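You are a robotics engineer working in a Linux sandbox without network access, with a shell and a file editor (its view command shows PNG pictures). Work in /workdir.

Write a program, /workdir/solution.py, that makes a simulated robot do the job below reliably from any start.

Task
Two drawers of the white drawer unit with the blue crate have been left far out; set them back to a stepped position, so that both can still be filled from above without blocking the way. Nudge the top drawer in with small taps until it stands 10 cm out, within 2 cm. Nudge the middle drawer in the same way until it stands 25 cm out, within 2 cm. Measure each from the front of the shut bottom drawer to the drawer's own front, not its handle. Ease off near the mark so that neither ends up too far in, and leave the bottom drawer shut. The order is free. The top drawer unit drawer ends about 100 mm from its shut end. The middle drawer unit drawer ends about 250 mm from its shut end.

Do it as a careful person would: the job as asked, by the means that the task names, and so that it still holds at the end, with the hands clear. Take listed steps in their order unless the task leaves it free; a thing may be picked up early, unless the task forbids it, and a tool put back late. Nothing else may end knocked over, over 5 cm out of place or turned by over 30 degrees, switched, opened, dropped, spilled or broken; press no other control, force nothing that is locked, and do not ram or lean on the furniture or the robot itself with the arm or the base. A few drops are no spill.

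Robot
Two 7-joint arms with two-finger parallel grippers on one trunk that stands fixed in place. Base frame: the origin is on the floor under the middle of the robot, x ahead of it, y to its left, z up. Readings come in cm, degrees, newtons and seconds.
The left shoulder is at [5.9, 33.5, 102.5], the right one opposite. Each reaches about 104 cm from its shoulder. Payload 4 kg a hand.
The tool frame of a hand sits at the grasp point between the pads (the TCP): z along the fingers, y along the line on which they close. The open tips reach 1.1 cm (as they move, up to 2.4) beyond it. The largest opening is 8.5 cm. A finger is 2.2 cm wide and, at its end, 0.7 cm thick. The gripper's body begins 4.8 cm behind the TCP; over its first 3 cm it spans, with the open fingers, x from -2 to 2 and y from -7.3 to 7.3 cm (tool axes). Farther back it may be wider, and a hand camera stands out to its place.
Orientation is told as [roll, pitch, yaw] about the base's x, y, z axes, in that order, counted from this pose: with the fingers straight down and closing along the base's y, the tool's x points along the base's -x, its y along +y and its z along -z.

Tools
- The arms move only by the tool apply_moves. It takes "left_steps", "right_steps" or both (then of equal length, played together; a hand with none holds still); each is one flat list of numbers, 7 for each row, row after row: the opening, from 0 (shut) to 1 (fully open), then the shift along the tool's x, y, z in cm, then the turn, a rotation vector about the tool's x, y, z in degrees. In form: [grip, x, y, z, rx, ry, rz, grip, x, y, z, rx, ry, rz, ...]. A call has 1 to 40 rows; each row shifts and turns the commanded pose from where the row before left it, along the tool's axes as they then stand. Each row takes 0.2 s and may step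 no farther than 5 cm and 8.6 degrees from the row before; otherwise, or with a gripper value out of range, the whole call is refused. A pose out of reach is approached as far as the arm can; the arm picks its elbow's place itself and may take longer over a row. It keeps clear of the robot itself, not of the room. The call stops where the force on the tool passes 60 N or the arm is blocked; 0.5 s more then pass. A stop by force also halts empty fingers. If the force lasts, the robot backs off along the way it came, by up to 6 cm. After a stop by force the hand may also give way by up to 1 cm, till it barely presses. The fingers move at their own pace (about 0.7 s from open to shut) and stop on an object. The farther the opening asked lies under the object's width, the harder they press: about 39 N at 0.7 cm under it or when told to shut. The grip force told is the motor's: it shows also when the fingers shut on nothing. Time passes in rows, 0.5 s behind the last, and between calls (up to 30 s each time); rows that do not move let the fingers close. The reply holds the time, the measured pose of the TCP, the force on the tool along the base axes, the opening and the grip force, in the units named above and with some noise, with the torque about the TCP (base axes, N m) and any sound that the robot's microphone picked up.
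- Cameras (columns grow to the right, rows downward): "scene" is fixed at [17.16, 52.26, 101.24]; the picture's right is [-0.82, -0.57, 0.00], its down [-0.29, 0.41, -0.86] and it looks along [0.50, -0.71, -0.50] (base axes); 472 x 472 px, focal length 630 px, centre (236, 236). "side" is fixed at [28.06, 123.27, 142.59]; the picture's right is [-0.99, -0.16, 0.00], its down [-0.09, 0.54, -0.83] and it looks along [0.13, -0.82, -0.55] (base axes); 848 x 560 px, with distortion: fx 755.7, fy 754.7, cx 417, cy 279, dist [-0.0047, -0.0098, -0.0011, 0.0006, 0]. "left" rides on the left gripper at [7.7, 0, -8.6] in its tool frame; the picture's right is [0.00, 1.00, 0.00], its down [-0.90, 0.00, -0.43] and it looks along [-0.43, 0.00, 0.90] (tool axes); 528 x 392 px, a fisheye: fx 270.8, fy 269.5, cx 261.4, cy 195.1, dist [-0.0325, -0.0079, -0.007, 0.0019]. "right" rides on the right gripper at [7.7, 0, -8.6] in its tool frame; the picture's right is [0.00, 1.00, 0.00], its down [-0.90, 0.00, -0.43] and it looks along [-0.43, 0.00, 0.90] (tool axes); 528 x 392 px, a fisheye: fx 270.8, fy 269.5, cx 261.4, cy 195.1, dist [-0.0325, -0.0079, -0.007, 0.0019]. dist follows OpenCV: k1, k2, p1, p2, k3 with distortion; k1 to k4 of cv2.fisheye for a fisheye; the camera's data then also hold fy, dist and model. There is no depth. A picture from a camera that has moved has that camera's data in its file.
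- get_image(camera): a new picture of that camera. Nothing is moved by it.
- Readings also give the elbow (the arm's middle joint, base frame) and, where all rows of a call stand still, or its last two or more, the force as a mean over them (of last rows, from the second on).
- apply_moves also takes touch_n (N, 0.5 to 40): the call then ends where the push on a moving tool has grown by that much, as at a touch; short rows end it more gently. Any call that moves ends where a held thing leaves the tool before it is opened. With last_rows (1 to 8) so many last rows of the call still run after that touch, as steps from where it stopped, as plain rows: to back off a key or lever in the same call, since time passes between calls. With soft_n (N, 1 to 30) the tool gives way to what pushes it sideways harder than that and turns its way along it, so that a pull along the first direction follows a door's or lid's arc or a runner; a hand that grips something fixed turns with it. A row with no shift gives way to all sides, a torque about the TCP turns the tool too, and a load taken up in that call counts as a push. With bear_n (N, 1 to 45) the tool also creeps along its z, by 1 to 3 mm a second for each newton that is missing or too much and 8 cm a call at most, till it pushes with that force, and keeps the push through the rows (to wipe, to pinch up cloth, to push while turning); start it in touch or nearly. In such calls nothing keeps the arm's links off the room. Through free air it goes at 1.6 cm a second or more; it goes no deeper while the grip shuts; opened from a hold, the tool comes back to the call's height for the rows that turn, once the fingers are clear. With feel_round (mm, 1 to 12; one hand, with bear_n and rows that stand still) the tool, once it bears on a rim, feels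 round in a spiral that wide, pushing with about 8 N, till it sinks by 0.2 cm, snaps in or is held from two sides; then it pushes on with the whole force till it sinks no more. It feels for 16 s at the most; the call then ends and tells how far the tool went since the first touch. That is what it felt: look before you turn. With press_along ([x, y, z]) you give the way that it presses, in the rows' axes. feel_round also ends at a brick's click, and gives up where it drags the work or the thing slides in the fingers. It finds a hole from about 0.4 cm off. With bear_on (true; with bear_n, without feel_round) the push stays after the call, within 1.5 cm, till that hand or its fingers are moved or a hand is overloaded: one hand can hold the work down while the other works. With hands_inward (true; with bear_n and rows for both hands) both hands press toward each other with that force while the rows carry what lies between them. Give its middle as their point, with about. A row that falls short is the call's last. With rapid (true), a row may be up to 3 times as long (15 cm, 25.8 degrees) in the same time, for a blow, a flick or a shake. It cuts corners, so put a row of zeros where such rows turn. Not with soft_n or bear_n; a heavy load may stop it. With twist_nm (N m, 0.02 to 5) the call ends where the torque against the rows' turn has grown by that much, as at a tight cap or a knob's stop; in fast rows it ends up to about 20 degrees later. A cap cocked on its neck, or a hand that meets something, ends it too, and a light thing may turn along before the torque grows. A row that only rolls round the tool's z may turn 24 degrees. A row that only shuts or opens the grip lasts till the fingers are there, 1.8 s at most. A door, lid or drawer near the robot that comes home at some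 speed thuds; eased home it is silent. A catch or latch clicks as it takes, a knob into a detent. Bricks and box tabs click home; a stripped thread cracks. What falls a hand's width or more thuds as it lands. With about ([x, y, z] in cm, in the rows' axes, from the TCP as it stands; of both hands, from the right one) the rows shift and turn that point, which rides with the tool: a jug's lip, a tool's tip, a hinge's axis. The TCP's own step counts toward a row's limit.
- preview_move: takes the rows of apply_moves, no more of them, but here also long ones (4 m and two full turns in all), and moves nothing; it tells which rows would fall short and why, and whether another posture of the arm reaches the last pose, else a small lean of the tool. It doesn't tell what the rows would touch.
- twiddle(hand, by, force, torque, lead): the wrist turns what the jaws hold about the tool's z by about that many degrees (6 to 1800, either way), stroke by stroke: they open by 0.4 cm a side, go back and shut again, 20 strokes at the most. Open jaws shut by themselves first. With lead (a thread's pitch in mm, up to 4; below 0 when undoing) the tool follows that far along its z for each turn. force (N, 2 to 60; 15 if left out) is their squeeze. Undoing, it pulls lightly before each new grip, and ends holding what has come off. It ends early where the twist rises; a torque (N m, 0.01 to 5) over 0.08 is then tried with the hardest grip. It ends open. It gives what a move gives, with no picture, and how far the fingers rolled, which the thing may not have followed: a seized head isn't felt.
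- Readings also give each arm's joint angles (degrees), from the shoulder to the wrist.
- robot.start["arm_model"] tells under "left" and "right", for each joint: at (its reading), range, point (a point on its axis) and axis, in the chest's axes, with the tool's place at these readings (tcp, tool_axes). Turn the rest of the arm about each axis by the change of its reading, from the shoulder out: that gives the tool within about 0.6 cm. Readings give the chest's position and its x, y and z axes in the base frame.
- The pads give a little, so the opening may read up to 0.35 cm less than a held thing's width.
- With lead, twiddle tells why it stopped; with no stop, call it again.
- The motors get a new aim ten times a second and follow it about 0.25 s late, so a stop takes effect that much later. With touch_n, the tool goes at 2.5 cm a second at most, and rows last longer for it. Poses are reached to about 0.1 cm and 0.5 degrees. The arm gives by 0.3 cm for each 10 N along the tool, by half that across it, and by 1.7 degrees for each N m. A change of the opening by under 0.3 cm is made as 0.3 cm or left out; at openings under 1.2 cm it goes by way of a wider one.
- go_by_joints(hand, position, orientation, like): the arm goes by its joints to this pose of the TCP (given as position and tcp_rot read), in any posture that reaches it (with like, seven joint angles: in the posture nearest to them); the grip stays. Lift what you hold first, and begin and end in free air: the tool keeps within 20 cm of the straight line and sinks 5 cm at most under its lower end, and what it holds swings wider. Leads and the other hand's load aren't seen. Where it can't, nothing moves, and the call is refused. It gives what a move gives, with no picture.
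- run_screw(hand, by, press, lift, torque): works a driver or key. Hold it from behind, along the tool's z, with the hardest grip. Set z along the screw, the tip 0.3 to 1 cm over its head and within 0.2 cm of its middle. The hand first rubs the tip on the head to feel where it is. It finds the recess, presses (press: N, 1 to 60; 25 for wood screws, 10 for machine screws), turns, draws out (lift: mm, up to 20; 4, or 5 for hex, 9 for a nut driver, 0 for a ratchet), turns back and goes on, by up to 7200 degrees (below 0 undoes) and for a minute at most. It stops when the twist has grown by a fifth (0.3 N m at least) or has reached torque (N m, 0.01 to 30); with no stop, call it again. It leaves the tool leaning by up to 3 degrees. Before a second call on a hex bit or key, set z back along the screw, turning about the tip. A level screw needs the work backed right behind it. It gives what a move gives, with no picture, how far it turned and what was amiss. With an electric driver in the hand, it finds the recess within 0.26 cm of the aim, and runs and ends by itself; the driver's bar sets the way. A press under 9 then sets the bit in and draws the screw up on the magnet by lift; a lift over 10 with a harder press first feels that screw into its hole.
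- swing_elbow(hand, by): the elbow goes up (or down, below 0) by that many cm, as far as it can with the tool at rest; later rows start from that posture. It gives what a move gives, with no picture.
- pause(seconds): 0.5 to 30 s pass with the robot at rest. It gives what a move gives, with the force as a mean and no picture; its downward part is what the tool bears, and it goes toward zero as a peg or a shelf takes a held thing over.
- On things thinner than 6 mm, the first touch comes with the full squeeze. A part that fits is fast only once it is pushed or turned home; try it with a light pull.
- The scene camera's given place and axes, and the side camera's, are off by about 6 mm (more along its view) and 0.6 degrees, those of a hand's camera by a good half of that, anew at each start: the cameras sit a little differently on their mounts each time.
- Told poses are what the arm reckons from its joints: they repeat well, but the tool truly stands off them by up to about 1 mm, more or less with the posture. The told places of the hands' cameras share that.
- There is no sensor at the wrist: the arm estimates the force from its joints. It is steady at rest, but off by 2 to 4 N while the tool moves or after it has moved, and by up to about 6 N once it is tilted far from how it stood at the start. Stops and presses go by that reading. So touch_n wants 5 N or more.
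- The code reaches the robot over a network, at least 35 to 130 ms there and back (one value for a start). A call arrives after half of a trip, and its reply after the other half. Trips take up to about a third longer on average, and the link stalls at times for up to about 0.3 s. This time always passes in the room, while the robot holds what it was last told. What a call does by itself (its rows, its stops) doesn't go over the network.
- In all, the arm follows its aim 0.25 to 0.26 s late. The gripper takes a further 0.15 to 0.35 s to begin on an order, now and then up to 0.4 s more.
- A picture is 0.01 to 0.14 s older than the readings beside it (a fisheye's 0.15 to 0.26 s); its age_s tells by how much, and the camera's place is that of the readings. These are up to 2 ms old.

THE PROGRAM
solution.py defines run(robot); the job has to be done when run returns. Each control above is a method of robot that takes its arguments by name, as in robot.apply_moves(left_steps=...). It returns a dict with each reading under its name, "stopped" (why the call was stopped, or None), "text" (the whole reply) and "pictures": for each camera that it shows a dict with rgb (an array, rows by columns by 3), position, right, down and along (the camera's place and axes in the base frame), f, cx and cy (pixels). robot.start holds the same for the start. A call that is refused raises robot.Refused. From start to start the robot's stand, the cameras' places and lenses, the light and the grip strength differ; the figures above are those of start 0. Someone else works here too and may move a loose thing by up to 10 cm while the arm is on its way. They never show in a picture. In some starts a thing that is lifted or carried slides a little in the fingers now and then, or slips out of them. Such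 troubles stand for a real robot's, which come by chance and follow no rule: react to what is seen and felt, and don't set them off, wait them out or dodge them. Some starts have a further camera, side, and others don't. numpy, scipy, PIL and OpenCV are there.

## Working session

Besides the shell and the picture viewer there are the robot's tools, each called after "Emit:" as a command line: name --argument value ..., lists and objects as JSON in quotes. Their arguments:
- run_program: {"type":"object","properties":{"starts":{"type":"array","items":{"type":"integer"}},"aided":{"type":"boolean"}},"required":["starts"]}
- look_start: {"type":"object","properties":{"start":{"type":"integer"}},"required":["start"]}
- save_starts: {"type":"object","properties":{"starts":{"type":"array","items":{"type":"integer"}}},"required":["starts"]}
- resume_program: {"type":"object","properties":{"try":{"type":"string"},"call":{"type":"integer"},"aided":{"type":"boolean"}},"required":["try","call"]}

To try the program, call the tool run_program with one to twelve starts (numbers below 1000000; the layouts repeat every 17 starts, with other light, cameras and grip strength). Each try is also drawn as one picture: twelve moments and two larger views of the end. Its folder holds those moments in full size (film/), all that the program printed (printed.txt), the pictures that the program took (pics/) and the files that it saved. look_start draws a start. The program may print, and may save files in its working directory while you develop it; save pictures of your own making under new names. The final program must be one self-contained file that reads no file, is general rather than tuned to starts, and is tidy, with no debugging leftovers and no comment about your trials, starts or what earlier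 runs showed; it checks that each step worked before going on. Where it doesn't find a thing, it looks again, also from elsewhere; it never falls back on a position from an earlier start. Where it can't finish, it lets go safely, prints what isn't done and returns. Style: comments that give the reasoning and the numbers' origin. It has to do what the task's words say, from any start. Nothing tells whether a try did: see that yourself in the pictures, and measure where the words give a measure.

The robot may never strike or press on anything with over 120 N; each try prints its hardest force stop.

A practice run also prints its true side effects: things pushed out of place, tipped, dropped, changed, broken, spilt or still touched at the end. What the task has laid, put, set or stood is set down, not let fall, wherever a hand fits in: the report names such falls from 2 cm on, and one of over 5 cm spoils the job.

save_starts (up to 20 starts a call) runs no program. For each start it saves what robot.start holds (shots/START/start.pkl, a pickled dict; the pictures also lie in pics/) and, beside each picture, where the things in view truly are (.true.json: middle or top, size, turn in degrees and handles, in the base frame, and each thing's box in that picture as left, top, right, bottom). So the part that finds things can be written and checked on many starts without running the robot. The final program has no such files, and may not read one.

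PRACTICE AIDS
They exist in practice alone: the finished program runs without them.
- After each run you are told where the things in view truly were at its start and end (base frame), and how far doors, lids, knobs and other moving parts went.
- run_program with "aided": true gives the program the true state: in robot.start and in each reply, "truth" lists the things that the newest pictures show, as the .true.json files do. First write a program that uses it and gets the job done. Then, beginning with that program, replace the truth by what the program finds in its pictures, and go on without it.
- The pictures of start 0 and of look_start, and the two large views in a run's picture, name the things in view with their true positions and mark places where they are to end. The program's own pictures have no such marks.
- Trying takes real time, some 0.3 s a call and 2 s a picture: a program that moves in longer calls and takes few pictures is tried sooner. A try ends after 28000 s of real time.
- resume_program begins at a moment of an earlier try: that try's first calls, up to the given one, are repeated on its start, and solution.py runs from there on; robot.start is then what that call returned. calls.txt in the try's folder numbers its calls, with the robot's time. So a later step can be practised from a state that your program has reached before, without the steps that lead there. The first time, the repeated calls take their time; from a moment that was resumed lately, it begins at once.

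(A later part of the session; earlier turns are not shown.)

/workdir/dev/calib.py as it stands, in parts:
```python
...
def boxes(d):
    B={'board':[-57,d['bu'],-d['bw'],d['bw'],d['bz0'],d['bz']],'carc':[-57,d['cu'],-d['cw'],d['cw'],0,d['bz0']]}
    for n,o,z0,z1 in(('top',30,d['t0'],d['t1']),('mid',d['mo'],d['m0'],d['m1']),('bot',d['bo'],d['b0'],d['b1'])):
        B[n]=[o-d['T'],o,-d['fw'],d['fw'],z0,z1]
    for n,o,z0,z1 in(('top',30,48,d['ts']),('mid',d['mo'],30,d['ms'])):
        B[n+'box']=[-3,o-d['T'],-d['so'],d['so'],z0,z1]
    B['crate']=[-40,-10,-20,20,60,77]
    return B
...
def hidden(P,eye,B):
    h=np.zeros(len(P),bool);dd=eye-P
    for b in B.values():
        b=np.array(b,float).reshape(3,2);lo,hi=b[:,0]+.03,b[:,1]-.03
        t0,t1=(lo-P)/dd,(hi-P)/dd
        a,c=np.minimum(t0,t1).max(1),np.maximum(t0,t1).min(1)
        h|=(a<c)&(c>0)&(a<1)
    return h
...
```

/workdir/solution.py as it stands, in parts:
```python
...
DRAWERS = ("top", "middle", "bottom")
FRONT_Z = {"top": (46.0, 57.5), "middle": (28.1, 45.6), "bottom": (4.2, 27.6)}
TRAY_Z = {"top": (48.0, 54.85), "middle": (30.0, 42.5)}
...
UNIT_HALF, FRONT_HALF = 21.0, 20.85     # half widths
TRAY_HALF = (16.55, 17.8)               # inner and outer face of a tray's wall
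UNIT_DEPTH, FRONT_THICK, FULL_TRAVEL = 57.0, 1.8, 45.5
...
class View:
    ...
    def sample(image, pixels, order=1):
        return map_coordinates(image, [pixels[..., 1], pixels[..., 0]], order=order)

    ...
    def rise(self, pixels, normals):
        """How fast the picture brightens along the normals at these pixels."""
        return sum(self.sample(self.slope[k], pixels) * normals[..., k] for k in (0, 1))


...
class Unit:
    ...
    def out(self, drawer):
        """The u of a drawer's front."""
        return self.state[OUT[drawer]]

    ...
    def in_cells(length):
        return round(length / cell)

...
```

```bash
cd /workdir; cat -n solution.py | sed -n 1,330p
```

```text
     1	"""Tap the top and middle drawers of the white drawer unit in to a stepped position.
     2	
     3	The unit is found by fitting a model of its boards to the edges in the pictures.
     4	One hand then holds its camera beside the drawers, where the shut bottom front
     5	shows, and the two open fronts are measured from that front.  The other hand taps
     6	with its shut fingertips.  The drawer is measured after every tap, and the taps get
     7	shorter and slower near the mark.
     8	
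     9	Lengths are in cm.  The unit's frame has its origin on the floor under the middle
    10	of the top board's front edge: u points the way the drawers open, v across, z up.
    11	"""
    12	from contextlib import suppress
    13	from copy import deepcopy
    14	
    15	import cv2
    16	import numpy as np
    17	from scipy.ndimage import map_coordinates, maximum_filter1d
    18	from scipy.spatial.transform import Rotation
    19	
    20	# ---------------------------------------------------------------------- the job
    21	# Top first: at 25 cm the middle front must not lie under the top drawer, or the
    22	# hand could not come down to it.
    23	MARKS = {"top": 10.0, "middle": 25.0}
    24	TOLERANCE = 2.0
    25	AT_MARK = 0.3           # about half of the shortest tap: one more would do no better
    26	GOOD_ENOUGH = 1.0       # half the tolerance: a drawer found farther out is tapped again
    27	SHUT_WITHIN = 1.0       # a shut front is flush with the top board
    28	MAX_ROUNDS = 6          # of tapping and checking: three for each drawer
    29	
    30	# --------------------------------------------------------------------- the unit
    31	# Sizes of this piece of furniture, triangulated from pictures to about 1 mm.
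    32	# Where it stands and how far its drawers are out is measured on the spot.
    33	DRAWERS = ("top", "middle", "bottom")
    34	FRONT_Z = {"top": (46.0, 57.5), "middle": (28.1, 45.6), "bottom": (4.2, 27.6)}
    35	TRAY_Z = {"top": (48.0, 54.85), "middle": (30.0, 42.5)}
    36	BOARD_Z = (58.0, 59.95)
    37	UNIT_HALF, FRONT_HALF = 21.0, 20.85     # half widths
    38	TRAY_HALF = (16.55, 17.8)               # inner and outer face of a tray's wall
    39	UNIT_DEPTH, FRONT_THICK, FULL_TRAVEL = 57.0, 1.8, 45.5
    40	
    41	# ------------------------------------------------------------------- the vision
    42	# Mounting error of a camera for each axis, in degrees (turn) and cm (shift): the
    43	# stated 0.6 degrees and 6 mm, and a good half of that on a hand.
    44	MOUNT_ERROR = {"scene": 0.4, "side": 0.4, "left": 0.22, "right": 0.22}
    45	# Edges, in log brightness per pixel: grain stays under the first figure, and
    46	# beyond the second a stronger edge is no better evidence.
    47	FAINT_EDGE, CLEAR_EDGE = 0.02, 0.10
    48	# A part is seen if this many of its edge points match, and this share of those that
    49	# should show: more than chance gives, yet an arm may hide half of the part.
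    50	MIN_POINTS, MIN_SHARE = 10, 0.4
    51	# Places for the watching hand (u, v, z), and the point that it looks at, from which
    52	# all fronts fit into the part of its picture that its fingers leave free.
    53	LOOKOUTS = ((24, 28, 82), (20, 32, 74), (28, 25, 88))
    54	LOOK_AT = (15, 10, 40)
    55	
    56	# ------------------------------------------------------------------ the tapping
    57	UP = np.array([0.0, 0.0, 1.0])
    58	FINGERS_DOWN = np.diag([-1.0, 1.0, -1.0])       # tool axes at roll = pitch = yaw = 0
    59	SHOULDERS = {"left": (5.9, 33.5, 102.5), "right": (5.9, -33.5, 102.5)}
    60	OPEN, SHUT = 1.0, 0.0
    61	# The fingers lean 45 degrees, so that the hand clears both front and handle.  Shut,
    62	# they reach 2.4 beyond the TCP and are 2.2 wide; the upper corner touches first.
    63	TIP_AHEAD = (2.4 + 1.1) * np.sqrt(0.5)
    64	TIP_BELOW = (2.4 - 1.1) * np.sqrt(0.5)
    65	TAP_BELOW_EDGE = 2.0    # midway between the top front's upper edge and its handle
    66	# Even the longest tap is shorter than the tolerance.  Its 7.5 cm/s are too slow to
    67	# set the drawer coasting or to topple what stands in it.
    68	LONGEST_TAP, SHORTEST_TAP = 1.5, 0.5
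    69	# A tap moves the drawer by less than its depth: the arm yields to the runners' 7 N
    70	# and turns back early.  This first figure for the loss is corrected after each tap.
    71	FIRST_GIVE = 0.45
    72	DEEPEST_TAP = 2.0       # the arm yields 0.25 cm for each 10 N: 80 N at most, even in a jam
    73	MAX_IDLE_TAPS = 5       # a drawer that stays put this often is stuck, and is not forced
    74	BACK_OFF = 2.0          # air between fingertips and front after each tap
    75	TRAVEL_Z = BOARD_Z[1] + 9.0             # the hand and its camera pass over open drawers
    76	TRAVEL_PACE, NEAR_PACE = 3.0, 2.0       # cm for each row, of the 5 allowed
    77	TURN_PACE = 6.0                         # degrees for each row, of the 8.6 allowed
    78	
    79	
    80	class Trouble(Exception):
    81	    """A step did not work and the job cannot go on."""
    82	
    83	
    84	class OutOfReach(Trouble):
    85	    """A hand does not get to a pose, without having hit anything."""
    86	
    87	
    88	def unit_vectors(vectors):
    89	    return vectors / (np.linalg.norm(vectors, axis=-1, keepdims=True) + 1e-12)
    90	
    91	
    92	# ===================================================================== pictures
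    93	class View:
    94	    """One picture with its camera's model."""
    95	
    96	    def __init__(self, name, picture):
    97	        self.name, self.picture = name, picture
    98	        self.eye = np.asarray(picture["position"], float)
    99	        self.axes = np.array([picture["right"], picture["down"], picture["along"]], float)
   100	        self.rgb = np.asarray(picture["rgb"], np.float32)
   101	        grey = self.rgb.mean(axis=2)
   102	        # In log brightness an edge is equally strong in any light.
   103	        self.light = cv2.GaussianBlur(np.log(grey + 10.0), (0, 0), 0.6)
   104	        self.slope = [cv2.Sobel(self.light, -1, dx, 1 - dx) / 8 for dx in (1, 0)]
   105	        # Black grippers and the fisheye's rim make strong edges that are not the unit's.
   106	        black = cv2.blur(grey, (5, 5)) < 0.25 * np.percentile(grey, 90)
   107	        self.usable = cv2.erode((~black).astype(np.uint8), np.ones((7, 7), np.uint8),
   108	                                borderValue=0)
   109	
   110	    def project(self, points, mount=np.zeros(6)):
   111	        """Pixels of base-frame points; mount corrects the camera's turn and place."""
   112	        turn = Rotation.from_rotvec(mount[:3], degrees=True).as_matrix()
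   113	        x, y, z = np.moveaxis((points - self.eye) @ (turn @ self.axes).T + mount[3:], -1, 0)
   114	        pic = self.picture
   115	        if pic.get("model") == "fisheye":
   116	            radius = np.hypot(x, y) + 1e-9
   117	            angle = np.minimum(np.arctan2(radius, z), 1.4)      # beyond this is the rim
   118	            scale = angle * np.polyval([*pic["dist"][::-1], 1.0], angle ** 2) / radius
   119	            x, y = x * scale, y * scale
   120	        else:
   121	            k1, k2, p1, p2, k3 = pic.get("dist", np.zeros(5))
   122	            x, y = x / np.maximum(z, 1e-3), y / np.maximum(z, 1e-3)
   123	            r2 = np.minimum(x * x + y * y, 1.0)                 # the polynomial folds outside
   124	            scale = np.polyval([k3, k2, k1, 1.0], r2)
   125	            x, y = (x * scale + 2 * p1 * x * y + p2 * (r2 + 2 * x * x),
   126	                    y * scale + 2 * p2 * x * y + p1 * (r2 + 2 * y * y))
   127	        return np.stack([pic["f"] * x + pic["cx"], pic.get("fy", pic["f"]) * y + pic["cy"]], -1)
   128	
   129	    @staticmethod
   130	    def sample(image, pixels, order=1):
   131	        return map_coordinates(image, [pixels[..., 1], pixels[..., 0]], order=order)
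   132	
   133	    def shows(self, pixels):
   134	        return self.sample(self.usable, pixels, order=0) > 0
   135	
   136	    def rise(self, pixels, normals):
   137	        """How fast the picture brightens along the normals at these pixels."""
   138	        return sum(self.sample(self.slope[k], pixels) * normals[..., k] for k in (0, 1))
   139	
   140	
   141	# ================================================================ the unit model
   142	def model_edges():
   143	    """Points on the unit's telling edges, with all drawers shut.
   144	
   145	    Light comes from above, so upward faces are brighter than their surroundings and
   146	    a front is brighter than the shade under it.  Knowing the bright side keeps the
   147	    two edges of a thin board apart.  Returns the points, the edges' directions,
   148	    the directions toward the bright side, and the name of each point's part.
   149	    """
   150	    rows = []
   151	
   152	    def add(part, start, end, bright, count):
   153	        start, end = np.array(start, float), np.array(end, float)
   154	        for share in (np.arange(count) + 0.5) / count:
   155	            rows.append((start + share * (end - start), unit_vectors(end - start), bright, part))
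   156	
   157	    def add_board(part, half, depth, low, high, count):
   158	        add(part, (0, -half, high), (0, half, high), (-1, 0, 0), count)
   159	        add(part, (0, -half, low), (0, half, low), (0, 0, 1), count)
   160	        for side in (-1, 1):
   161	            add(part, (-depth, side * half, high), (0, side * half, high), (0, -side, 0), 3)
   162	
   163	    add_board("board", UNIT_HALF, 8.0, *BOARD_Z, 24)    # farther back stands the crate
   164	    for drawer in DRAWERS:
   165	        count = 48 if drawer == "bottom" else 24        # only its ends ever show
   166	        low, high = FRONT_Z[drawer]
   167	        add_board(drawer, FRONT_HALF, FRONT_THICK, low, high, count)
   168	        add(drawer, (-FRONT_THICK, -FRONT_HALF, high), (-FRONT_THICK, FRONT_HALF, high),
   169	            (1, 0, 0), count)
   170	    for drawer, (_, rim) in TRAY_Z.items():
   171	        for side in (-1, 1):
   172	            for half, inward in zip(TRAY_HALF, (1, -1)):
   173	                add(drawer + " tray", (-FULL_TRAVEL, side * half, rim), (-3, side * half, rim),
   174	                    (0, side * inward, 0), 16)
   175	    return [np.array(column) for column in zip(*rows)]
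   176	
   177	
   178	EDGE_POINT, EDGE_ALONG, EDGE_BRIGHT, EDGE_PART = model_edges()
   179	EDGE_RIDES = np.array([[part.startswith(d) for d in DRAWERS] for part in EDGE_PART], float)
   180	
   181	POSE, OUT = [0, 1, 2], {"top": 3, "middle": 4, "bottom": 5}     # entries of Unit.state
   182	
   183	
   184	class Unit:
   185	    """Where the unit stands, how far its drawers are out, and how the cameras sit."""
   186	
   187	    def __init__(self, x, y, yaw, outs):
   188	        self.state = np.array([x, y, yaw, *outs], float)    # yaw of u, in degrees
   189	        self.mounts = {name: np.zeros(6) for name in MOUNT_ERROR}
   190	
   191	    def out(self, drawer):
   192	        """The u of a drawer's front."""
   193	        return self.state[OUT[drawer]]
   194	
   195	    def stands_out(self, drawer):
   196	        """The task's measure: from the bottom drawer's front to this drawer's front."""
   197	        return self.out(drawer) - self.out("bottom")
   198	
   199	    def axes(self):
   200	        """Rows u, v, z in the base frame."""
   201	        return Rotation.from_euler("z", self.state[2], degrees=True).as_matrix().T
   202	
   203	    def to_base(self, points):
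   204	        return np.asarray(points, float) @ self.axes() + [*self.state[:2], 0.0]
   205	
   206	    def from_base(self, points):
   207	        return (np.asarray(points, float) - [*self.state[:2], 0.0]) @ self.axes().T
   208	
   209	    def edge_points(self):
   210	        return EDGE_POINT + np.outer(EDGE_RIDES @ self.state[3:], (1, 0, 0))
   211	
   212	    def hides(self, points, eye):
   213	        """Which points (unit frame) lie behind the unit's own boards, seen from eye."""
   214	        boxes = [(-UNIT_DEPTH, 0, UNIT_HALF, *BOARD_Z),
   215	                 (-UNIT_DEPTH, -FRONT_THICK, UNIT_HALF, 0, BOARD_Z[0])]
   216	        boxes += [(self.out(d) - FRONT_THICK, self.out(d), FRONT_HALF, *FRONT_Z[d]) for d in DRAWERS]
   217	        boxes += [(-UNIT_DEPTH, self.out(d) - FRONT_THICK, TRAY_HALF[1], *z) for d, z in TRAY_Z.items()]
   218	        back, front, half, low, high = np.array(boxes).T
   219	        # The boxes are shrunk by a hair, so that none hides its own edges.
   220	        corners = np.array([np.c_[back, -half, low] + 0.03, np.c_[front, half, high] - 0.03])
   221	        crossings = (corners[:, :, None] - points) / (eye - points + 1e-9)
   222	        enter, leave = crossings.min(axis=0).max(axis=-1), crossings.max(axis=0).min(axis=-1)
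   223	        return ((enter < leave) & (leave > 0) & (enter < 1)).any(axis=0)
   224	
   225	    def edges_in(self, view, chosen=slice(None)):
   226	        """Pixels of the model's edge points, normals toward the bright side, visibility."""
   227	        points, mount = self.edge_points()[chosen], self.mounts[view.name]
   228	        steps = np.array([0 * points, EDGE_ALONG[chosen], EDGE_BRIGHT[chosen]])
   229	        pixels, ahead, bright = view.project(self.to_base(points + 0.1 * steps), mount)
   230	        normals = unit_vectors(ahead - pixels)[:, ::-1] * (-1, 1)
   231	        normals *= np.sign(np.sum((bright - pixels) * normals, axis=1))[:, None]
   232	        return pixels, normals, view.shows(pixels) & ~self.hides(points, self.from_base(view.eye))
   233	
   234	    def match(self, view, reach):
   235	        """Look up to reach cm across each model edge for an edge of the picture.
   236	
   237	        Returns which points should show, which were found, and for these their
   238	        pixels, their normals and the search radius in pixels.
   239	        """
   240	        pixels, normals, visible = self.edges_in(view)
   241	        distance = np.linalg.norm(self.to_base(self.edge_points()) - view.eye, axis=1)
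   242	        radius = np.maximum(reach * view.picture["f"] / distance, 1.5)
   243	        across = np.linspace(-1, 1, 41)
   244	        line = pixels[:, None] + (radius[:, None] * across)[..., None] * normals[:, None]
   245	        along = normals[:, None, ::-1] * (1, -1)        # three lines side by side, against grain
   246	        rise = np.mean([view.rise(line + k * along, normals[:, None]) for k in (-1.5, 0, 1.5)], axis=0)
   247	        peak = (rise > FAINT_EDGE) & (rise == maximum_filter1d(rise, 3, axis=1))
   248	        peak[:, [0, -1]] = False
   249	        merit = peak * np.minimum(rise, CLEAR_EDGE) * np.exp(-across ** 2)      # near ones first
   250	        found = visible & peak.any(axis=1)
   251	        best = line[np.arange(len(line)), merit.argmax(axis=1)]
   252	        return visible, found, best[found], normals[found], radius[found]
   253	
   254	    def fit(self, views, free, reaches):
   255	        """Move the free entries of the state, and the mounts, onto the pictures' edges.
   256	
   257	        A Gauss-Newton step follows each search, with narrowing reach.  Edges that
   258	        belong to other things lose their weight (Cauchy), and each mount is held
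   259	        to its stated error.
   260	        """
   261	        names = sorted({view.name for view in views})
   262	        size = len(free) + 6 * len(names)
   263	        for reach in reaches:
   264	            # Slight damping keeps a part that no picture shows where it is.
   265	            normal, gradient = 0.1 * np.eye(size), np.zeros(size)
   266	            columns = {name: len(free) + 6 * k + np.arange(6) for k, name in enumerate(names)}
   267	            for name, column in columns.items():
   268	                normal[column, column] += MOUNT_ERROR[name] ** -2
   269	                gradient[column] += self.mounts[name] * MOUNT_ERROR[name] ** -2
   270	            for view in views:
   271	                _, found, pixels, normals, radius = self.match(view, reach)
   272	                mount = self.mounts[view.name]
   273	
   274	                def misses():
   275	                    points = self.to_base(self.edge_points()[found])
   276	                    return np.sum((view.project(points, mount) - pixels) * normals, axis=1)
   277	
   278	                miss, jacobian = misses(), np.zeros((found.sum(), size))
   279	                unknowns = [(self.state, k) for k in free] + [(mount, k) for k in range(6)]
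   280	                for column, (values, k) in zip([*range(len(free)), *columns[view.name]], unknowns):
   281	                    values[k] += 0.01
   282	                    jacobian[:, column] = (misses() - miss) / 0.01
   283	                    values[k] -= 0.01
   284	                weight = 1 / ((radius / 2) ** 2 + miss ** 2)
   285	                normal += jacobian.T @ (weight[:, None] * jacobian)
   286	                gradient += jacobian.T @ (weight * miss)
   287	            step = -np.linalg.solve(normal, gradient)
   288	            self.state[free] += step[:len(free)]
   289	            for name, column in columns.items():
   290	                self.mounts[name] += step[column]
   291	
   292	    def scan(self, views, drawer):
   293	        """Put a front where its edges show best along its whole travel."""
   294	        chosen = EDGE_PART == drawer
   295	        outs, scores = np.arange(0.0, FULL_TRAVEL + 1, 0.2), []
   296	        for out in outs:
   297	            self.state[OUT[drawer]] = out
   298	            score = 0.0
   299	            for view in views:
   300	                pixels, normals, visible = self.edges_in(view, chosen)
   301	                score += np.clip(view.rise(pixels, normals)[visible], -CLEAR_EDGE, CLEAR_EDGE).sum()
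   302	            scores.append(score)
   303	        self.state[OUT[drawer]] = outs[np.argmax(scores)]
   304	
   305	    def evidence(self, views):
   306	        """For each part: its edge points that the pictures confirm, and those that should show."""
   307	        matches = [self.match(view, 0.0)[:2] for view in views]
   308	        visible, found = np.sum(matches, axis=0)
   309	        return {part: (found[EDGE_PART == part].sum(), visible[EDGE_PART == part].sum())
   310	                for part in np.unique(EDGE_PART)}
   311	
   312	    def is_seen(self, views, parts):
   313	        evidence = self.evidence(views)
   314	        return all(evidence[p][0] >= max(MIN_POINTS, MIN_SHARE * evidence[p][1]) for p in parts)
   315	
   316	    def carries_blue(self, views):
   317	        """Whether some picture shows blue in the space over the top board."""
   318	        space = np.mgrid[-45:-4:4, -18:19:4, BOARD_Z[1] + 2:BOARD_Z[1] + 15:4].reshape(3, -1).T
   319	        blue_points = 0
   320	        for view in views:
   321	            pixels = view.project(self.to_base(space))
   322	            red, green, blue = (view.sample(view.rgb[..., k], pixels) for k in range(3))
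   323	            blue_points += np.sum((blue > 1.7 * red + 5) & (blue > 1.2 * green))
   324	        return blue_points >= 0.05 * len(space)
   325	
   326	
   327	def guess_units(views, count=6):
   328	    """Likely places of the unit, anywhere within the arms' reach and facing the robot.
   329	
   330	    The pictures are laid flat at the heights of the unit's edges, where these fall
```

```bash
cd /workdir; cat -n solution.py | sed -n 330,800p; ls; ls dev
```

```text
   330	    The pictures are laid flat at the heights of the unit's edges, where these fall
   331	    together whichever camera took them.  A unit is the board's two steps from bright
   332	    to dark, the top tray's walls leading from it, and two bright strips before it.
   333	    """
   334	    cell, middle, span = 0.6, np.array([70.0, 0.0]), 110.0
   335	    ticks = np.arange(-span, span, cell)
   336	    floor = middle + np.stack(np.meshgrid(ticks, ticks, indexing="ij"), -1)
   337	    slopes = []
   338	    for height in (TRAY_Z["top"][1], *BOARD_Z, FRONT_Z["top"][1], FRONT_Z["middle"][1]):
   339	        total = np.zeros(floor.shape, np.float32)
   340	        for view in views:
   341	            pixels = view.project(np.dstack([floor, np.full(floor.shape[:2], height)]))
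   342	            slope = np.dstack(np.gradient(view.sample(view.light, pixels)))
   343	            strength = np.linalg.norm(slope, axis=2, keepdims=True)
   344	            total += view.shows(pixels)[..., None] * slope / (strength + CLEAR_EDGE)
   345	        slopes.append(total)
   346	
   347	    def in_cells(length):
   348	        return round(length / cell)
   349	
   350	    def ahead(image, du, dv=0.0):
   351	        """The image's value that far along u and v from each cell."""
   352	        return np.roll(image, (-in_cells(du), -in_cells(dv)), axis=(0, 1))
   353	
   354	    # An edge counts over the unit's width, and against the place if it runs on beyond.
   355	    width = np.pad(np.ones((1, in_cells(2 * UNIT_HALF) + 1)), ((0, 0), (10, 10)), constant_values=-1)
   356	    least_out = min(MARKS.values()) - TOLERANCE         # less is not "left far out"
   357	    travel = in_cells(FULL_TRAVEL - least_out) + 2
   358	    guesses = []
   359	    for yaw in range(80, 281, 2):
   360	        axes = Rotation.from_euler("z", yaw, degrees=True).as_matrix()[:2, :2].T.astype(np.float32)
   361	        places = (floor - middle) @ axes + middle       # rows run along u, columns along v
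   362	        rows, columns = np.moveaxis((places - floor[0, 0]) / cell, -1, 0).astype(np.float32)
   363	        rise_v, *falls_u = (cv2.remap(slope @ way, columns, rows, cv2.INTER_LINEAR)
   364	                            for slope, way in zip(slopes, [axes[1]] + 4 * [-axes[0]]))
   365	        lower, upper, *fronts = (cv2.filter2D(fall, -1, width) for fall in falls_u)
   366	        # Unlike a front, the board does not turn dark again just behind its edge.
   367	        behind = np.min([ahead(upper, -du) for du in np.arange(2, 6) * cell], axis=0)
   368	        board = lower + upper + np.minimum(behind, 0)
   369	        rise_v = cv2.blur(rise_v, (1, in_cells(least_out)))
   370	        walls = sum(side * inward * ahead(rise_v, least_out / 2, side * half)
   371	                    for side in (-1, 1) for half, inward in zip(TRAY_HALF, (1, -1)))
   372	        strips = [ahead(front - ahead(front, -FRONT_THICK), least_out) for front in fronts]
   373	        parts = [board, walls] + [maximum_filter1d(strip, travel, axis=0, origin=-(travel // 2))
   374	                                  for strip in strips]
   375	        score = np.prod(np.maximum(parts, 0), axis=0)   # all of them have to be there
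   376	        row, column = np.unravel_index(score.argmax(), score.shape)
   377	        outs = [least_out + cell * strip[row:row + travel, column].argmax() for strip in strips]
   378	        guesses.append((score[row, column], (*places[row, column], yaw, (*outs, 0.0))))
   379	    return [Unit(*guess) for _, guess in sorted(guesses, reverse=True)[:count]]
   380	
   381	
   382	def find_unit(views):
   383	    """The best confirmed fit of the unit with the blue crate, or None."""
   384	    units, free = [], POSE + [OUT[drawer] for drawer in MARKS]
   385	    for unit in guess_units(views):
   386	        unit.fit(views, free, (3, 3, 2, 1.5, 1))
   387	        for drawer in MARKS:
   388	            unit.scan(views, drawer)
   389	        unit.fit(views, free, (1.5, 1, 0.6, 0.4))
   390	        if unit.is_seen(views, ("board", "top tray", *MARKS)) and unit.carries_blue(views):
   391	            units.append(unit)
   392	    return max(units, default=None,
   393	               key=lambda unit: sum(found for found, _ in unit.evidence(views).values()))
   394	
   395	
   396	# ====================================================================== the arms
   397	def pointing(direction):
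   398	    """Tool axes with the fingers along direction, the jaws level and the camera below."""
   399	    z = unit_vectors(np.asarray(direction, float))
   400	    y = unit_vectors(np.cross(UP, z))
   401	    return np.column_stack([np.cross(y, z), y, z])
   402	
   403	
   404	def turn_between(axes, goal_axes):
   405	    """The rotation vector, in degrees about the tool's axes, that leads to goal_axes."""
   406	    return Rotation.from_matrix(axes.T @ goal_axes).as_rotvec(degrees=True)
   407	
   408	
   409	class Arms:
   410	    """Straight moves of either hand, each checked against the readings."""
   411	
   412	    def __init__(self, robot):
   413	        self.robot, self.readings = robot, robot.start
   414	        self.grips = {"left": OPEN, "right": OPEN}
   415	
   416	    def pose(self, hand):
   417	        turn = Rotation.from_euler("xyz", self.readings[hand + "_tcp_rot"], degrees=True)
   418	        return np.array(self.readings[hand + "_position"], float), turn.as_matrix() @ FINGERS_DOWN
   419	
   420	    def move(self, hand, *legs):
   421	        """Go through legs of (place, tool axes, cm for each row of 0.2 s)."""
   422	        position, axes = self.pose(hand)
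   423	        rows = []
   424	        for place, goal_axes, pace in legs:
   425	            shift, turn = place - position, turn_between(axes, goal_axes)
   426	            count = int(max(np.linalg.norm(shift) / pace, np.linalg.norm(turn) / TURN_PACE)) + 1
   427	            for _ in range(count):
   428	                rows.append([self.grips[hand], *(shift @ axes / count), *(turn / count)])
   429	                axes = axes @ Rotation.from_rotvec(turn / count, degrees=True).as_matrix()
   430	            position = place
   431	        for first in range(0, len(rows), 40):           # a call takes 40 rows at the most
   432	            steps = np.ravel(rows[first:first + 40]).tolist()
   433	            self.readings = self.robot.apply_moves(**{hand + "_steps": steps})
   434	            if self.readings["stopped"]:
   435	                raise Trouble(f"the {hand} hand was stopped ({self.readings['stopped']})")
   436	        short = np.linalg.norm(self.pose(hand)[0] - position)
   437	        if short > 1.0:                                 # ten times the arm's usual error
   438	            raise OutOfReach(f"the {hand} hand ended {short:.1f} cm from its goal")
   439	
   440	    def reaches(self, hand, places, goal_axes):
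   441	        """Whether the hand gets to these places with 15 degrees of roll to spare either way."""
   442	        grip, (position, axes), rows = self.grips[hand], self.pose(hand), []
   443	        for place in places:
   444	            rows.append([grip, *((place - position) @ axes), *turn_between(axes, goal_axes)])
   445	            rows += [[grip, 0, 0, 0, 0, 0, roll] for roll in (15, -30, 15)]
   446	            position, axes = place, goal_axes
   447	        preview = self.robot.preview_move(**{hand + "_steps": np.ravel(rows).tolist()})
   448	        return "every row is in reach" in preview["text"]
   449	
   450	    def point(self, hand, direction, place, then=()):
   451	        """Travel to a place, fingers along direction, in a posture that also reaches `then`.
   452	
   453	        The last joint has little travel left, and the roll about the fingers matters
   454	        neither for looking nor for tapping.  So the smallest roll that works is taken.
   455	        Returns the tool axes.
   456	        """
   457	        for roll in (0, -15, 15, -30, 30, -45, 45):
   458	            axes = pointing(direction) @ Rotation.from_euler("z", roll, degrees=True).as_matrix()
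   459	            if self.reaches(hand, [place, *then], axes):
   460	                with suppress(OutOfReach):              # the arm may pick another posture
   461	                    self.move(hand, (place, axes, TRAVEL_PACE))
   462	                    return axes
   463	        raise OutOfReach(f"the {hand} hand cannot reach where it has to go")
   464	
   465	
   466	# ======================================================================= the job
   467	class Job:
   468	    """Find the unit, then tap and check one drawer after the other."""
   469	
   470	    def __init__(self, robot):
   471	        self.robot, self.arms = robot, Arms(robot)
   472	        self.cameras = list(robot.start["pictures"])
   473	        self.unit = self.tapper = self.watcher = None
   474	        self.watcher_side = 1.0     # the sign of v on the watching hand's side
   475	        self.give = FIRST_GIVE
   476	
   477	    def look(self, cameras):
   478	        return [View(name, self.robot.get_image(camera=name)["pictures"][name]) for name in cameras]
   479	
   480	    def look_at_rest(self):
   481	        """All cameras, once the hands have settled: a picture is up to 0.26 s old."""
   482	        self.robot.pause(seconds=0.5)
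   483	        return self.look(self.cameras)
   484	
   485	    def find(self):
   486	        """Find the unit, and share out the work between the hands."""
   487	        views = [View(name, picture) for name, picture in self.robot.start["pictures"].items()]
   488	        self.unit = find_unit(views)
   489	        # Failing that, the hands look again from higher up and farther back: the only
   490	        # ways to go in a room that is not known yet.
   491	        homes = {hand: self.arms.pose(hand)[0] for hand in SHOULDERS}
   492	        for higher, back, lean in ((18, 0, 0.3), (20, 4, 0.7), (8, 6, 0.1)):
   493	            if self.unit is not None:
   494	                break
   495	            for hand, home in homes.items():
   496	                outward = unit_vectors((home - SHOULDERS[hand]) * (1, 1, 0))
   497	                with suppress(OutOfReach):
   498	                    self.arms.point(hand, lean * outward - UP, home + higher * UP - back * outward)
   499	            views += self.look_at_rest()
   500	            self.unit = find_unit(views)
   501	        if self.unit is None:
   502	            raise Trouble("the drawer unit with the blue crate was not found")
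   503	        # The arm whose shoulder is more nearly before the drawers pushes them straight.
   504	        aside = {hand: self.unit.from_base(shoulder)[1] for hand, shoulder in SHOULDERS.items()}
   505	        self.tapper, self.watcher = sorted(aside, key=lambda hand: abs(aside[hand]))
   506	        self.watcher_side = np.sign(aside[self.watcher] - aside[self.tapper])
   507	        self.arms.grips[self.tapper] = SHUT
   508	
   509	    def tap_direction(self):
   510	        return -self.unit.axes()[0] - UP
   511	
   512	    def survey(self):
   513	        """Measure all three fronts, with both hands well clear of the drawers.
   514	
   515	        The watching hand hangs beside the open trays: only from there does the bottom
   516	        front show, and the other two are seen edge on.  It keeps 20 cm or more before
   517	        the unit, clear of whatever stands next to it.  If a front does not show, it
   518	        looks from elsewhere.
   519	        """
   520	        mirror = (1, self.watcher_side, 1)
   521	        with suppress(OutOfReach):                      # only a place to wait
   522	            self.arms.point(self.tapper, self.tap_direction(),
   523	                            self.unit.to_base((FULL_TRAVEL, 0, TRAVEL_Z)))
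   524	        for lookout in LOOKOUTS:
   525	            place, target = self.unit.to_base(np.multiply([lookout, LOOK_AT], mirror))
   526	            with suppress(OutOfReach):
   527	                self.arms.point(self.watcher, target - place, place)
   528	            views, unit = self.look_at_rest(), deepcopy(self.unit)
   529	            for drawer in MARKS:
   530	                unit.scan(views, drawer)
   531	            unit.fit(views, POSE + [OUT[drawer] for drawer in DRAWERS], (1.5, 1, 1, 0.6, 0.4, 0.4))
   532	            if unit.is_seen(views, ("board", "top tray", *DRAWERS)):
   533	                self.unit = unit
   534	                return
   535	        raise Trouble("the three drawer fronts could not be made out")
   536	
   537	    def measure(self, drawer, expected):
   538	        """Measure one drawer against the rest of the unit, with more cameras if need be.
   539	
   540	        False if its front does not show, or is farther from where it is expected
   541	        than one tap could explain.
   542	        """
   543	        for cameras in ([self.watcher], self.cameras):
   544	            views, unit = self.look(cameras), deepcopy(self.unit)
   545	            unit.scan(views, drawer)
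   546	            unit.fit(views, [OUT[drawer]], (1, 0.6, 0.4, 0.4))
   547	            as_expected = abs(unit.out(drawer) - expected) < DEEPEST_TAP
   548	            if as_expected and unit.is_seen(views, ("board", drawer)):
   549	                self.unit = unit
   550	                return True
   551	        return False
   552	
   553	    def to_go(self, drawer):
   554	        return self.unit.stands_out(drawer) - MARKS[drawer]
   555	
   556	    def nudge(self, drawer):
   557	        """Tap a drawer in to its mark; ends early if the measure after a tap is in doubt."""
   558	
   559	        def tips_at(u, z=FRONT_Z[drawer][1] - TAP_BELOW_EDGE):
   560	            """The TCP's place for fingertips before the middle of the unit."""
   561	            return self.unit.to_base((u + TIP_AHEAD, 0.0, z + TIP_BELOW))
   562	
   563	        # The hand comes down at a slant, so that it stays off the front's upper edge.
   564	        front = self.unit.out(drawer)
   565	        above, ready = tips_at(front + 3 * BACK_OFF, TRAVEL_Z), tips_at(front + BACK_OFF)
   566	        axes = self.arms.point(self.tapper, self.tap_direction(), above,
   567	                               then=(ready, tips_at(MARKS[drawer] - self.give)))
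   568	        if not self.measure(drawer, front):
   569	            return
   570	        self.arms.move(self.tapper, (ready, axes, NEAR_PACE))
   571	        idle_taps = 0
   572	        while self.to_go(drawer) > AT_MARK:
   573	            # A third of the way left, in about one row: ever shorter and slower taps.
   574	            length = np.clip(self.to_go(drawer) / 3, SHORTEST_TAP, LONGEST_TAP)
   575	            depth = min(length + self.give, DEEPEST_TAP)
   576	            front = self.unit.out(drawer)
   577	            self.arms.move(self.tapper, (tips_at(front - depth), axes, length),
   578	                           (tips_at(front - length + BACK_OFF), axes, NEAR_PACE))
   579	            if not self.measure(drawer, front - length):
   580	                return
   581	            moved = front - self.unit.out(drawer)
   582	            self.give = (self.give + depth - moved) / 2
   583	            idle_taps += moved < SHORTEST_TAP / 3
   584	            if idle_taps == MAX_IDLE_TAPS:
   585	                raise Trouble(f"the {drawer} drawer does not follow the taps")
   586	
   587	    def withdraw(self):
   588	        """Take the tapping hand straight back from the front, then up over the drawers."""
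   589	        position, axes = self.arms.pose(self.tapper)
   590	        if position[2] < TRAVEL_Z - 1:
   591	            back = position + 2 * BACK_OFF * self.unit.axes()[0]
   592	            up = np.array([*back[:2], TRAVEL_Z])
   593	            self.arms.move(self.tapper, (back, axes, NEAR_PACE), (up, axes, TRAVEL_PACE))
   594	
   595	    def do(self):
   596	        self.find()
   597	        self.survey()
   598	        for _ in range(MAX_ROUNDS):
   599	            too_far_out = [drawer for drawer in MARKS if self.to_go(drawer) > GOOD_ENOUGH]
   600	            if not too_far_out:
   601	                return
   602	            self.nudge(too_far_out[0])
   603	            self.withdraw()
   604	            self.survey()
   605	
   606	    def faults(self):
   607	        """What the last measures show as not done."""
   608	        if self.unit is None:
   609	            return ["neither drawer was moved"]
   610	        faults = [f"the {drawer} drawer is {self.unit.stands_out(drawer):.1f} cm out, not {mark:g}"
   611	                  for drawer, mark in MARKS.items() if abs(self.to_go(drawer)) > TOLERANCE]
   612	        if self.unit.out("bottom") > SHUT_WITHIN:
   613	            faults.append("the bottom drawer is not shut")
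   614	        return faults
   615	
   616	
   617	def run(robot):
   618	    job = Job(robot)
   619	    try:
   620	        job.do()
   621	        faults = job.faults()
   622	    except (Trouble, robot.Refused) as trouble:
   623	        print(f"Stopped: {trouble}.")
   624	        faults = job.faults() or ["the last check of the drawers"]
   625	        if job.tapper is not None:
   626	            try:
   627	                job.withdraw()
   628	            except (Trouble, robot.Refused) as further:
   629	                faults.append(f"the hand may not be clear ({further})")
   630	    if faults:
   631	        print("Not done: " + "; ".join(faults) + ".")
   632	    else:
   633	        outs = (f"{drawer} drawer {job.unit.stands_out(drawer):.1f} cm out" for drawer in MARKS)
   634	        print("Done: " + ", ".join(outs) + ", bottom drawer shut.")
dev
pics
runs
shots
solution.py
start0
a.txt
b.txt
c1.png
c2.png
c3.png
cal_0_left.png
cal_0_right.png
cal_0_scene.png
cal_0_side.png
cal_13_left.png
cal_13_right.png
cal_13_scene.png
cal_13_side.png
cal_5_left.png
cal_5_right.png
cal_5_scene.png
cal_5_side.png
calib.py
crop.py
m_left.png
m_right.png
m_scene.png
m_side.png
main.py
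mont.py
tab.py
test_find.py
test_guess.py
tri.py
v1_debug.py
```

```bash
cd /workdir; python - <<'EOF'
s=open('solution.py').read()
def rep(a,b):
    global s
    assert s.count(a)==1,(a,s.count(a))
    s=s.replace(a,b)
rep("""        boxes += [(self.out(d) - FRONT_THICK, self.out(d), FRONT_HALF, *FRONT_Z[d]) for d in DRAWERS]
        boxes += [(-UNIT_DEPTH, self.out(d) - FRONT_THICK, TRAY_HALF[1], *z) for d, z in TRAY_Z.items()]
""","""        for drawer in DRAWERS:
            inside = self.out(drawer) - FRONT_THICK
            boxes.append((inside, self.out(drawer), FRONT_HALF, *FRONT_Z[drawer]))
            if drawer in TRAY_Z:
                boxes.append((-UNIT_DEPTH, inside, TRAY_HALF[1], *TRAY_Z[drawer]))
""")
rep("""        rise = np.mean([view.rise(line + k * along, normals[:, None]) for k in (-1.5, 0, 1.5)], axis=0)
""","""        rise = sum(view.rise(line + k * along, normals[:, None]) for k in (-1.5, 0, 1.5)) / 3
""")
rep("""    width = np.pad(np.ones((1, in_cells(2 * UNIT_HALF) + 1)), ((0, 0), (10, 10)), constant_values=-1)
""","""    width = np.pad(np.ones(in_cells(2 * UNIT_HALF) + 1), in_cells(6.0), constant_values=-1)[None]
""")
rep("""# Sizes of this piece of furniture, triangulated from pictures to about 1 mm.
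# Where it stands and how far its drawers are out is measured on the spot.
""","""# Sizes of this piece of furniture, triangulated from pictures to about 1 mm.  Its
# depth and the trays' undersides are rough: they only tell which edges are hidden.
# Where it stands and how far its drawers are out is measured on the spot.
""")
rep("""            red, green, blue = (view.sample(view.rgb[..., k], pixels) for k in range(3))
""","""            red, green, blue = (view.sample(view.rgb[..., k], pixels) for k in range(3))
            # Ratios of the crate's colour, beyond what a colour cast makes of white or grey.
""")
open('solution.py','w').write(s)
EOF
awk 'length>100{print FILENAME": "FNR}' solution.py; python -c "import solution"; python -m pyflakes solution.py 2>/dev/null; cat dev/test_guess.py; cp solution.py dev/final.py
```

```text
import sys,time,numpy as np
sys.path.insert(0,'.');sys.path.insert(0,'dev')
import solution as S
from test_find import load,Rot
cams=sys.argv[1].split(','); seed=int(sys.argv[2]); bad=0; E=[]
for i in map(int,sys.argv[3:]):
    s,o=load(i); rng=np.random.default_rng(i+seed*100); move=seed>0
    a=rng.uniform(-20,110)*move; R=Rot.from_euler('z',a,degrees=True).as_matrix(); o2=o+move*np.array([rng.uniform(-25,25),rng.uniform(-30,70),0])
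    views=[]
    for n,p in s['pictures'].items():
        if n in cams:
            p=dict(p); p['position']=R@(p['position']-o)+o2
            for k in('right','down','along'):p[k]=R@p[k]
            views.append(S.View(n,p))
    tr=np.array([o2[0],o2[1],135+a,30,40,0])
    g=S.guess_units(views,3); u=S.find_unit(views)
    e=None if u is None else u.state-tr
    if np.abs(g[0].state-tr).max()>3 or e is None or np.abs(e).max()>.8: print(i,(g[0].state-tr).round(1),None if e is None else (e.round(2),{str(k):f'{a}/{b}' for k,(a,b) in u.evidence(views).items()}),flush=True)
    if e is not None:E.append(e)
print(cams,len(E),np.abs(E).max(0).round(2),np.std(E,0).round(2))
```

Emit:
run_program --starts '[100,101,102]'

```text
start 100: the program ran to its end; ended at 113 s after 103 calls; force stops 0; side effects: none; picture: runs/011_start100/film.png
truly, at the start (base frame, cm): top drawer unit drawer middle [79.2, -12.8, 50.3], slid to 30.0 (shut 0.0, open 45.5); middle drawer unit drawer middle [71.9, -5.4, 34.8], slid to 40.0 (shut 0.0, open 45.5); sticky notes middle [85.1, -17.7, 49.5], turned -100.0 degrees
truly, at the end (base frame, cm): top drawer unit drawer middle [93.5, -27.1, 50.3], slid to 9.82 (shut 0.0, open 45.5); middle drawer unit drawer middle [82.6, -16.1, 34.8], slid to 24.88 (shut 0.0, open 45.5)
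truly, parts that move: top drawer unit drawer slides from 0 (shut) to 455 (open) mm: 300 at the start, 98.2 to 300 on the way, 98.2 at the end; middle drawer unit drawer slides from 0 (shut) to 455 (open) mm: 400 at the start, 248.8 to 400 on the way, 248.8 at the end
Done: top drawer 9.8 cm out, middle drawer 24.9 cm out, bottom drawer shut.

start 101: the program ran to its end; ended at 93 s after 93 calls; force stops 0; side effects: none; picture: runs/011_start101/film.png
truly, at the start (base frame, cm): top drawer unit drawer middle [75.7, -9.2, 50.3], slid to 30.0 (shut 0.0, open 45.5); middle drawer unit drawer middle [68.4, -1.9, 34.8], slid to 40.0 (shut 0.0, open 45.5); sticky notes middle [81.6, -14.2, 49.5], turned -100.0 degrees
truly, at the end (base frame, cm): top drawer unit drawer middle [89.9, -23.5, 50.3], slid to 9.89 (shut 0.0, open 45.5); middle drawer unit drawer middle [78.8, -12.3, 34.8], slid to 25.27 (shut 0.0, open 45.5)
truly, parts that move: top drawer unit drawer slides from 0 (shut) to 455 (open) mm: 300 at the start, 98.9 to 300 on the way, 98.9 at the end; middle drawer unit drawer slides from 0 (shut) to 455 (open) mm: 400 at the start, 252.7 to 400 on the way, 252.7 at the end
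Done: top drawer 9.8 cm out, middle drawer 25.1 cm out, bottom drawer shut.

start 102: the program ran to its end; ended at 90 s after 93 calls; force stops 0; side effects: none; picture: runs/011_start102/film.png
truly, at the start (base frame, cm): top drawer unit drawer middle [75.7, -16.3, 50.3], slid to 30.0 (shut 0.0, open 45.5); middle drawer unit drawer middle [68.4, -9.0, 34.8], slid to 40.0 (shut 0.0, open 45.5); sticky notes middle [81.6, -21.3, 49.5], turned -100.0 degrees
truly, at the end (base frame, cm): top drawer unit drawer middle [89.8, -30.4, 50.3], slid to 10.1 (shut 0.0, open 45.5); middle drawer unit drawer middle [79.0, -19.6, 34.8], slid to 24.99 (shut 0.0, open 45.5)
truly, parts that move: top drawer unit drawer slides from 0 (shut) to 455 (open) mm: 300 at the start, 101 to 300 on the way, 101 at the end; middle drawer unit drawer slides from 0 (shut) to 455 (open) mm: 400 at the start, 249.9 to 400 on the way, 249.9 at the end
Done: top drawer 10.2 cm out, middle drawer 25.0 cm out, bottom drawer shut.
```

View /workdir/runs/011_start100/film.png

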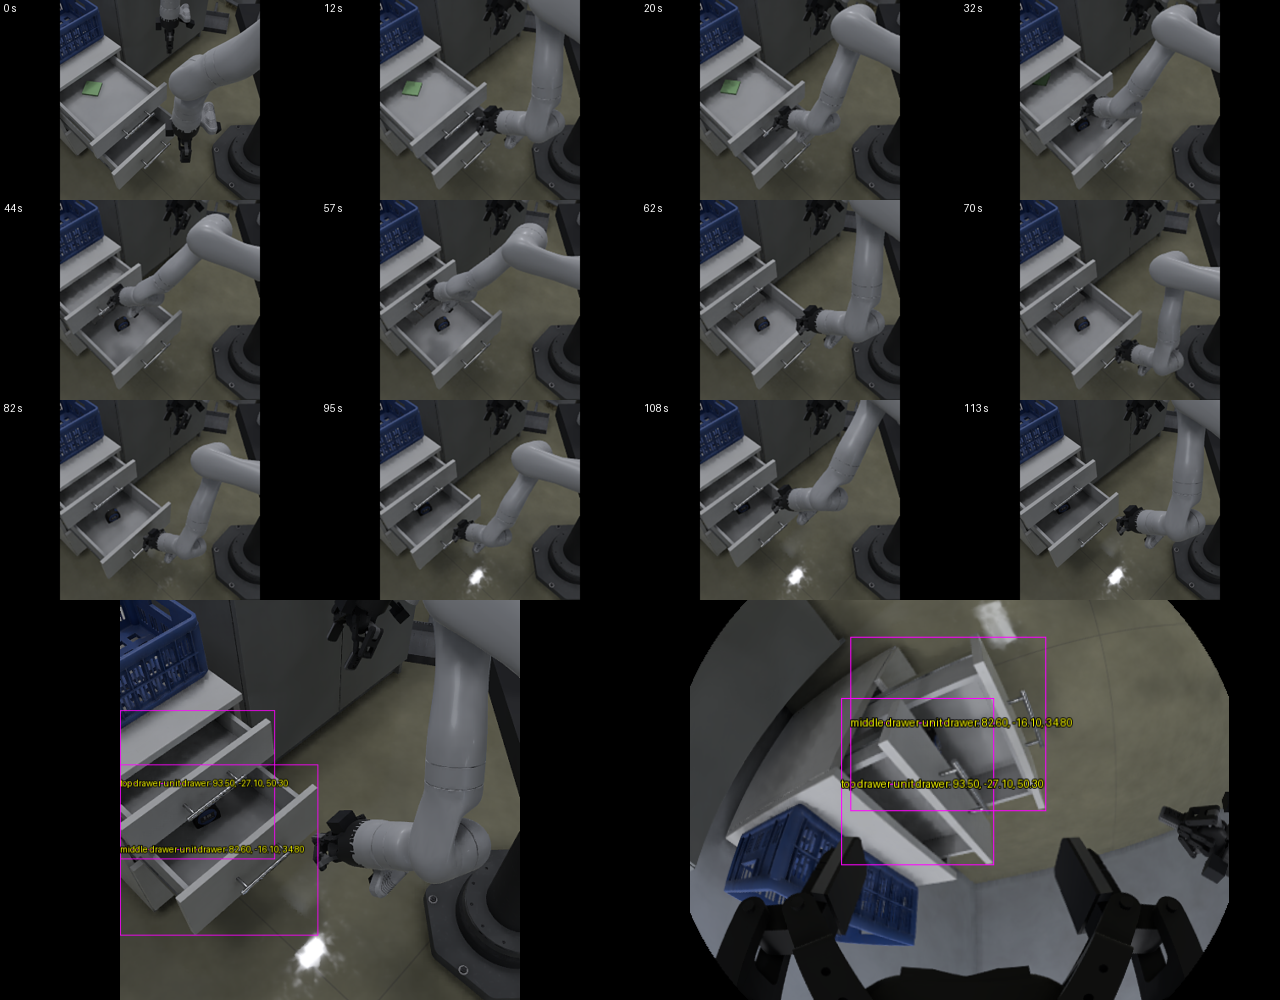

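```bash
cd /workdir; cat runs/011_start100/calls.txt | cut -c1-200; ls runs/011_start100 runs/011_start100/film
```

```text
1 6.3 s preview_move
2 9.5 s apply_moves
3 9.6 s preview_move
4 11.5 s apply_moves
5 12.7 s pause
6 12.8 s get_image
7 13.0 s get_image
8 13.1 s get_image
9 13.3 s get_image
10 14.1 s preview_move
11 15.3 s apply_moves
12 15.5 s get_image
13 17.8 s apply_moves
14 19.7 s apply_moves
15 19.8 s get_image
16 21.7 s apply_moves
17 21.9 s get_image
18 23.7 s apply_moves
19 23.9 s get_image
20 25.8 s apply_moves
21 26.0 s get_image
22 27.9 s apply_moves
23 28.0 s get_image
24 29.9 s apply_moves
25 30.1 s get_image
26 32.0 s apply_moves
27 32.2 s get_image
28 34.0 s apply_moves
29 34.2 s get_image
30 36.0 s apply_moves
31 36.2 s get_image
32 38.1 s apply_moves
33 38.2 s get_image
34 40.0 s apply_moves
35 40.2 s get_image
36 42.0 s apply_moves
37 42.2 s get_image
38 44.1 s apply_moves
39 44.3 s get_image
40 46.2 s apply_moves
41 46.4 s get_image
42 48.5 s apply_moves
43 48.7 s get_image
44 51.4 s apply_moves
45 51.5 s get_image
46 54.3 s apply_moves
47 54.4 s get_image
48 57.0 s apply_moves
49 57.2 s get_image
50 59.4 s apply_moves
51 59.6 s preview_move
52 62.2 s apply_moves
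53 62.4 s preview_move
54 63.3 s apply_moves
55 64.4 s pause
56 64.6 s get_image
57 64.7 s get_image
58 64.9 s get_image
59 65.1 s get_image
60 65.8 s preview_move
61 66.8 s apply_moves
62 67.0 s get_image
63 70.3 s apply_moves
64 72.0 s apply_moves
65 72.2 s get_image
66 73.9 s apply_moves
67 74.0 s get_image
68 75.8 s apply_moves
69 75.9 s get_image
70 77.7 s apply_moves
71 77.8 s get_image
72 79.7 s apply_moves
73 79.8 s get_image
74 81.6 s apply_moves
75 81.7 s get_image
76 83.5 s apply_moves
77 83.6 s get_image
78 85.4 s apply_moves
79 85.5 s get_image
80 88.0 s apply_moves
81 88.2 s get_image
82 89.9 s apply_moves
83 90.1 s get_image
84 92.2 s apply_moves
85 92.4 s get_image
86 95.3 s apply_moves
87 95.6 s get_image
88 98.2 s apply_moves
89 98.3 s get_image
90 100.8 s apply_moves
91 101.0 s get_image
92 104.3 s apply_moves
93 104.4 s get_image
94 108.3 s apply_moves
95 108.5 s preview_move
96 110.2 s apply_moves
97 110.5 s preview_move
98 111.4 s apply_moves
99 112.6 s pause
100 112.8 s get_image
101 112.9 s get_image
102 113.1 s get_image
103 113.2 s get_image
runs/011_start100:
calls.txt
film
film.png
pics
printed.txt
solution.py

runs/011_start100/film:
00_0s.png
01_12s.png
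02_20s.png
03_32s.png
04_44s.png
05_57s.png
06_62s.png
07_70s.png
08_82s.png
09_95s.png
10_108s.png
11_113s.png
```

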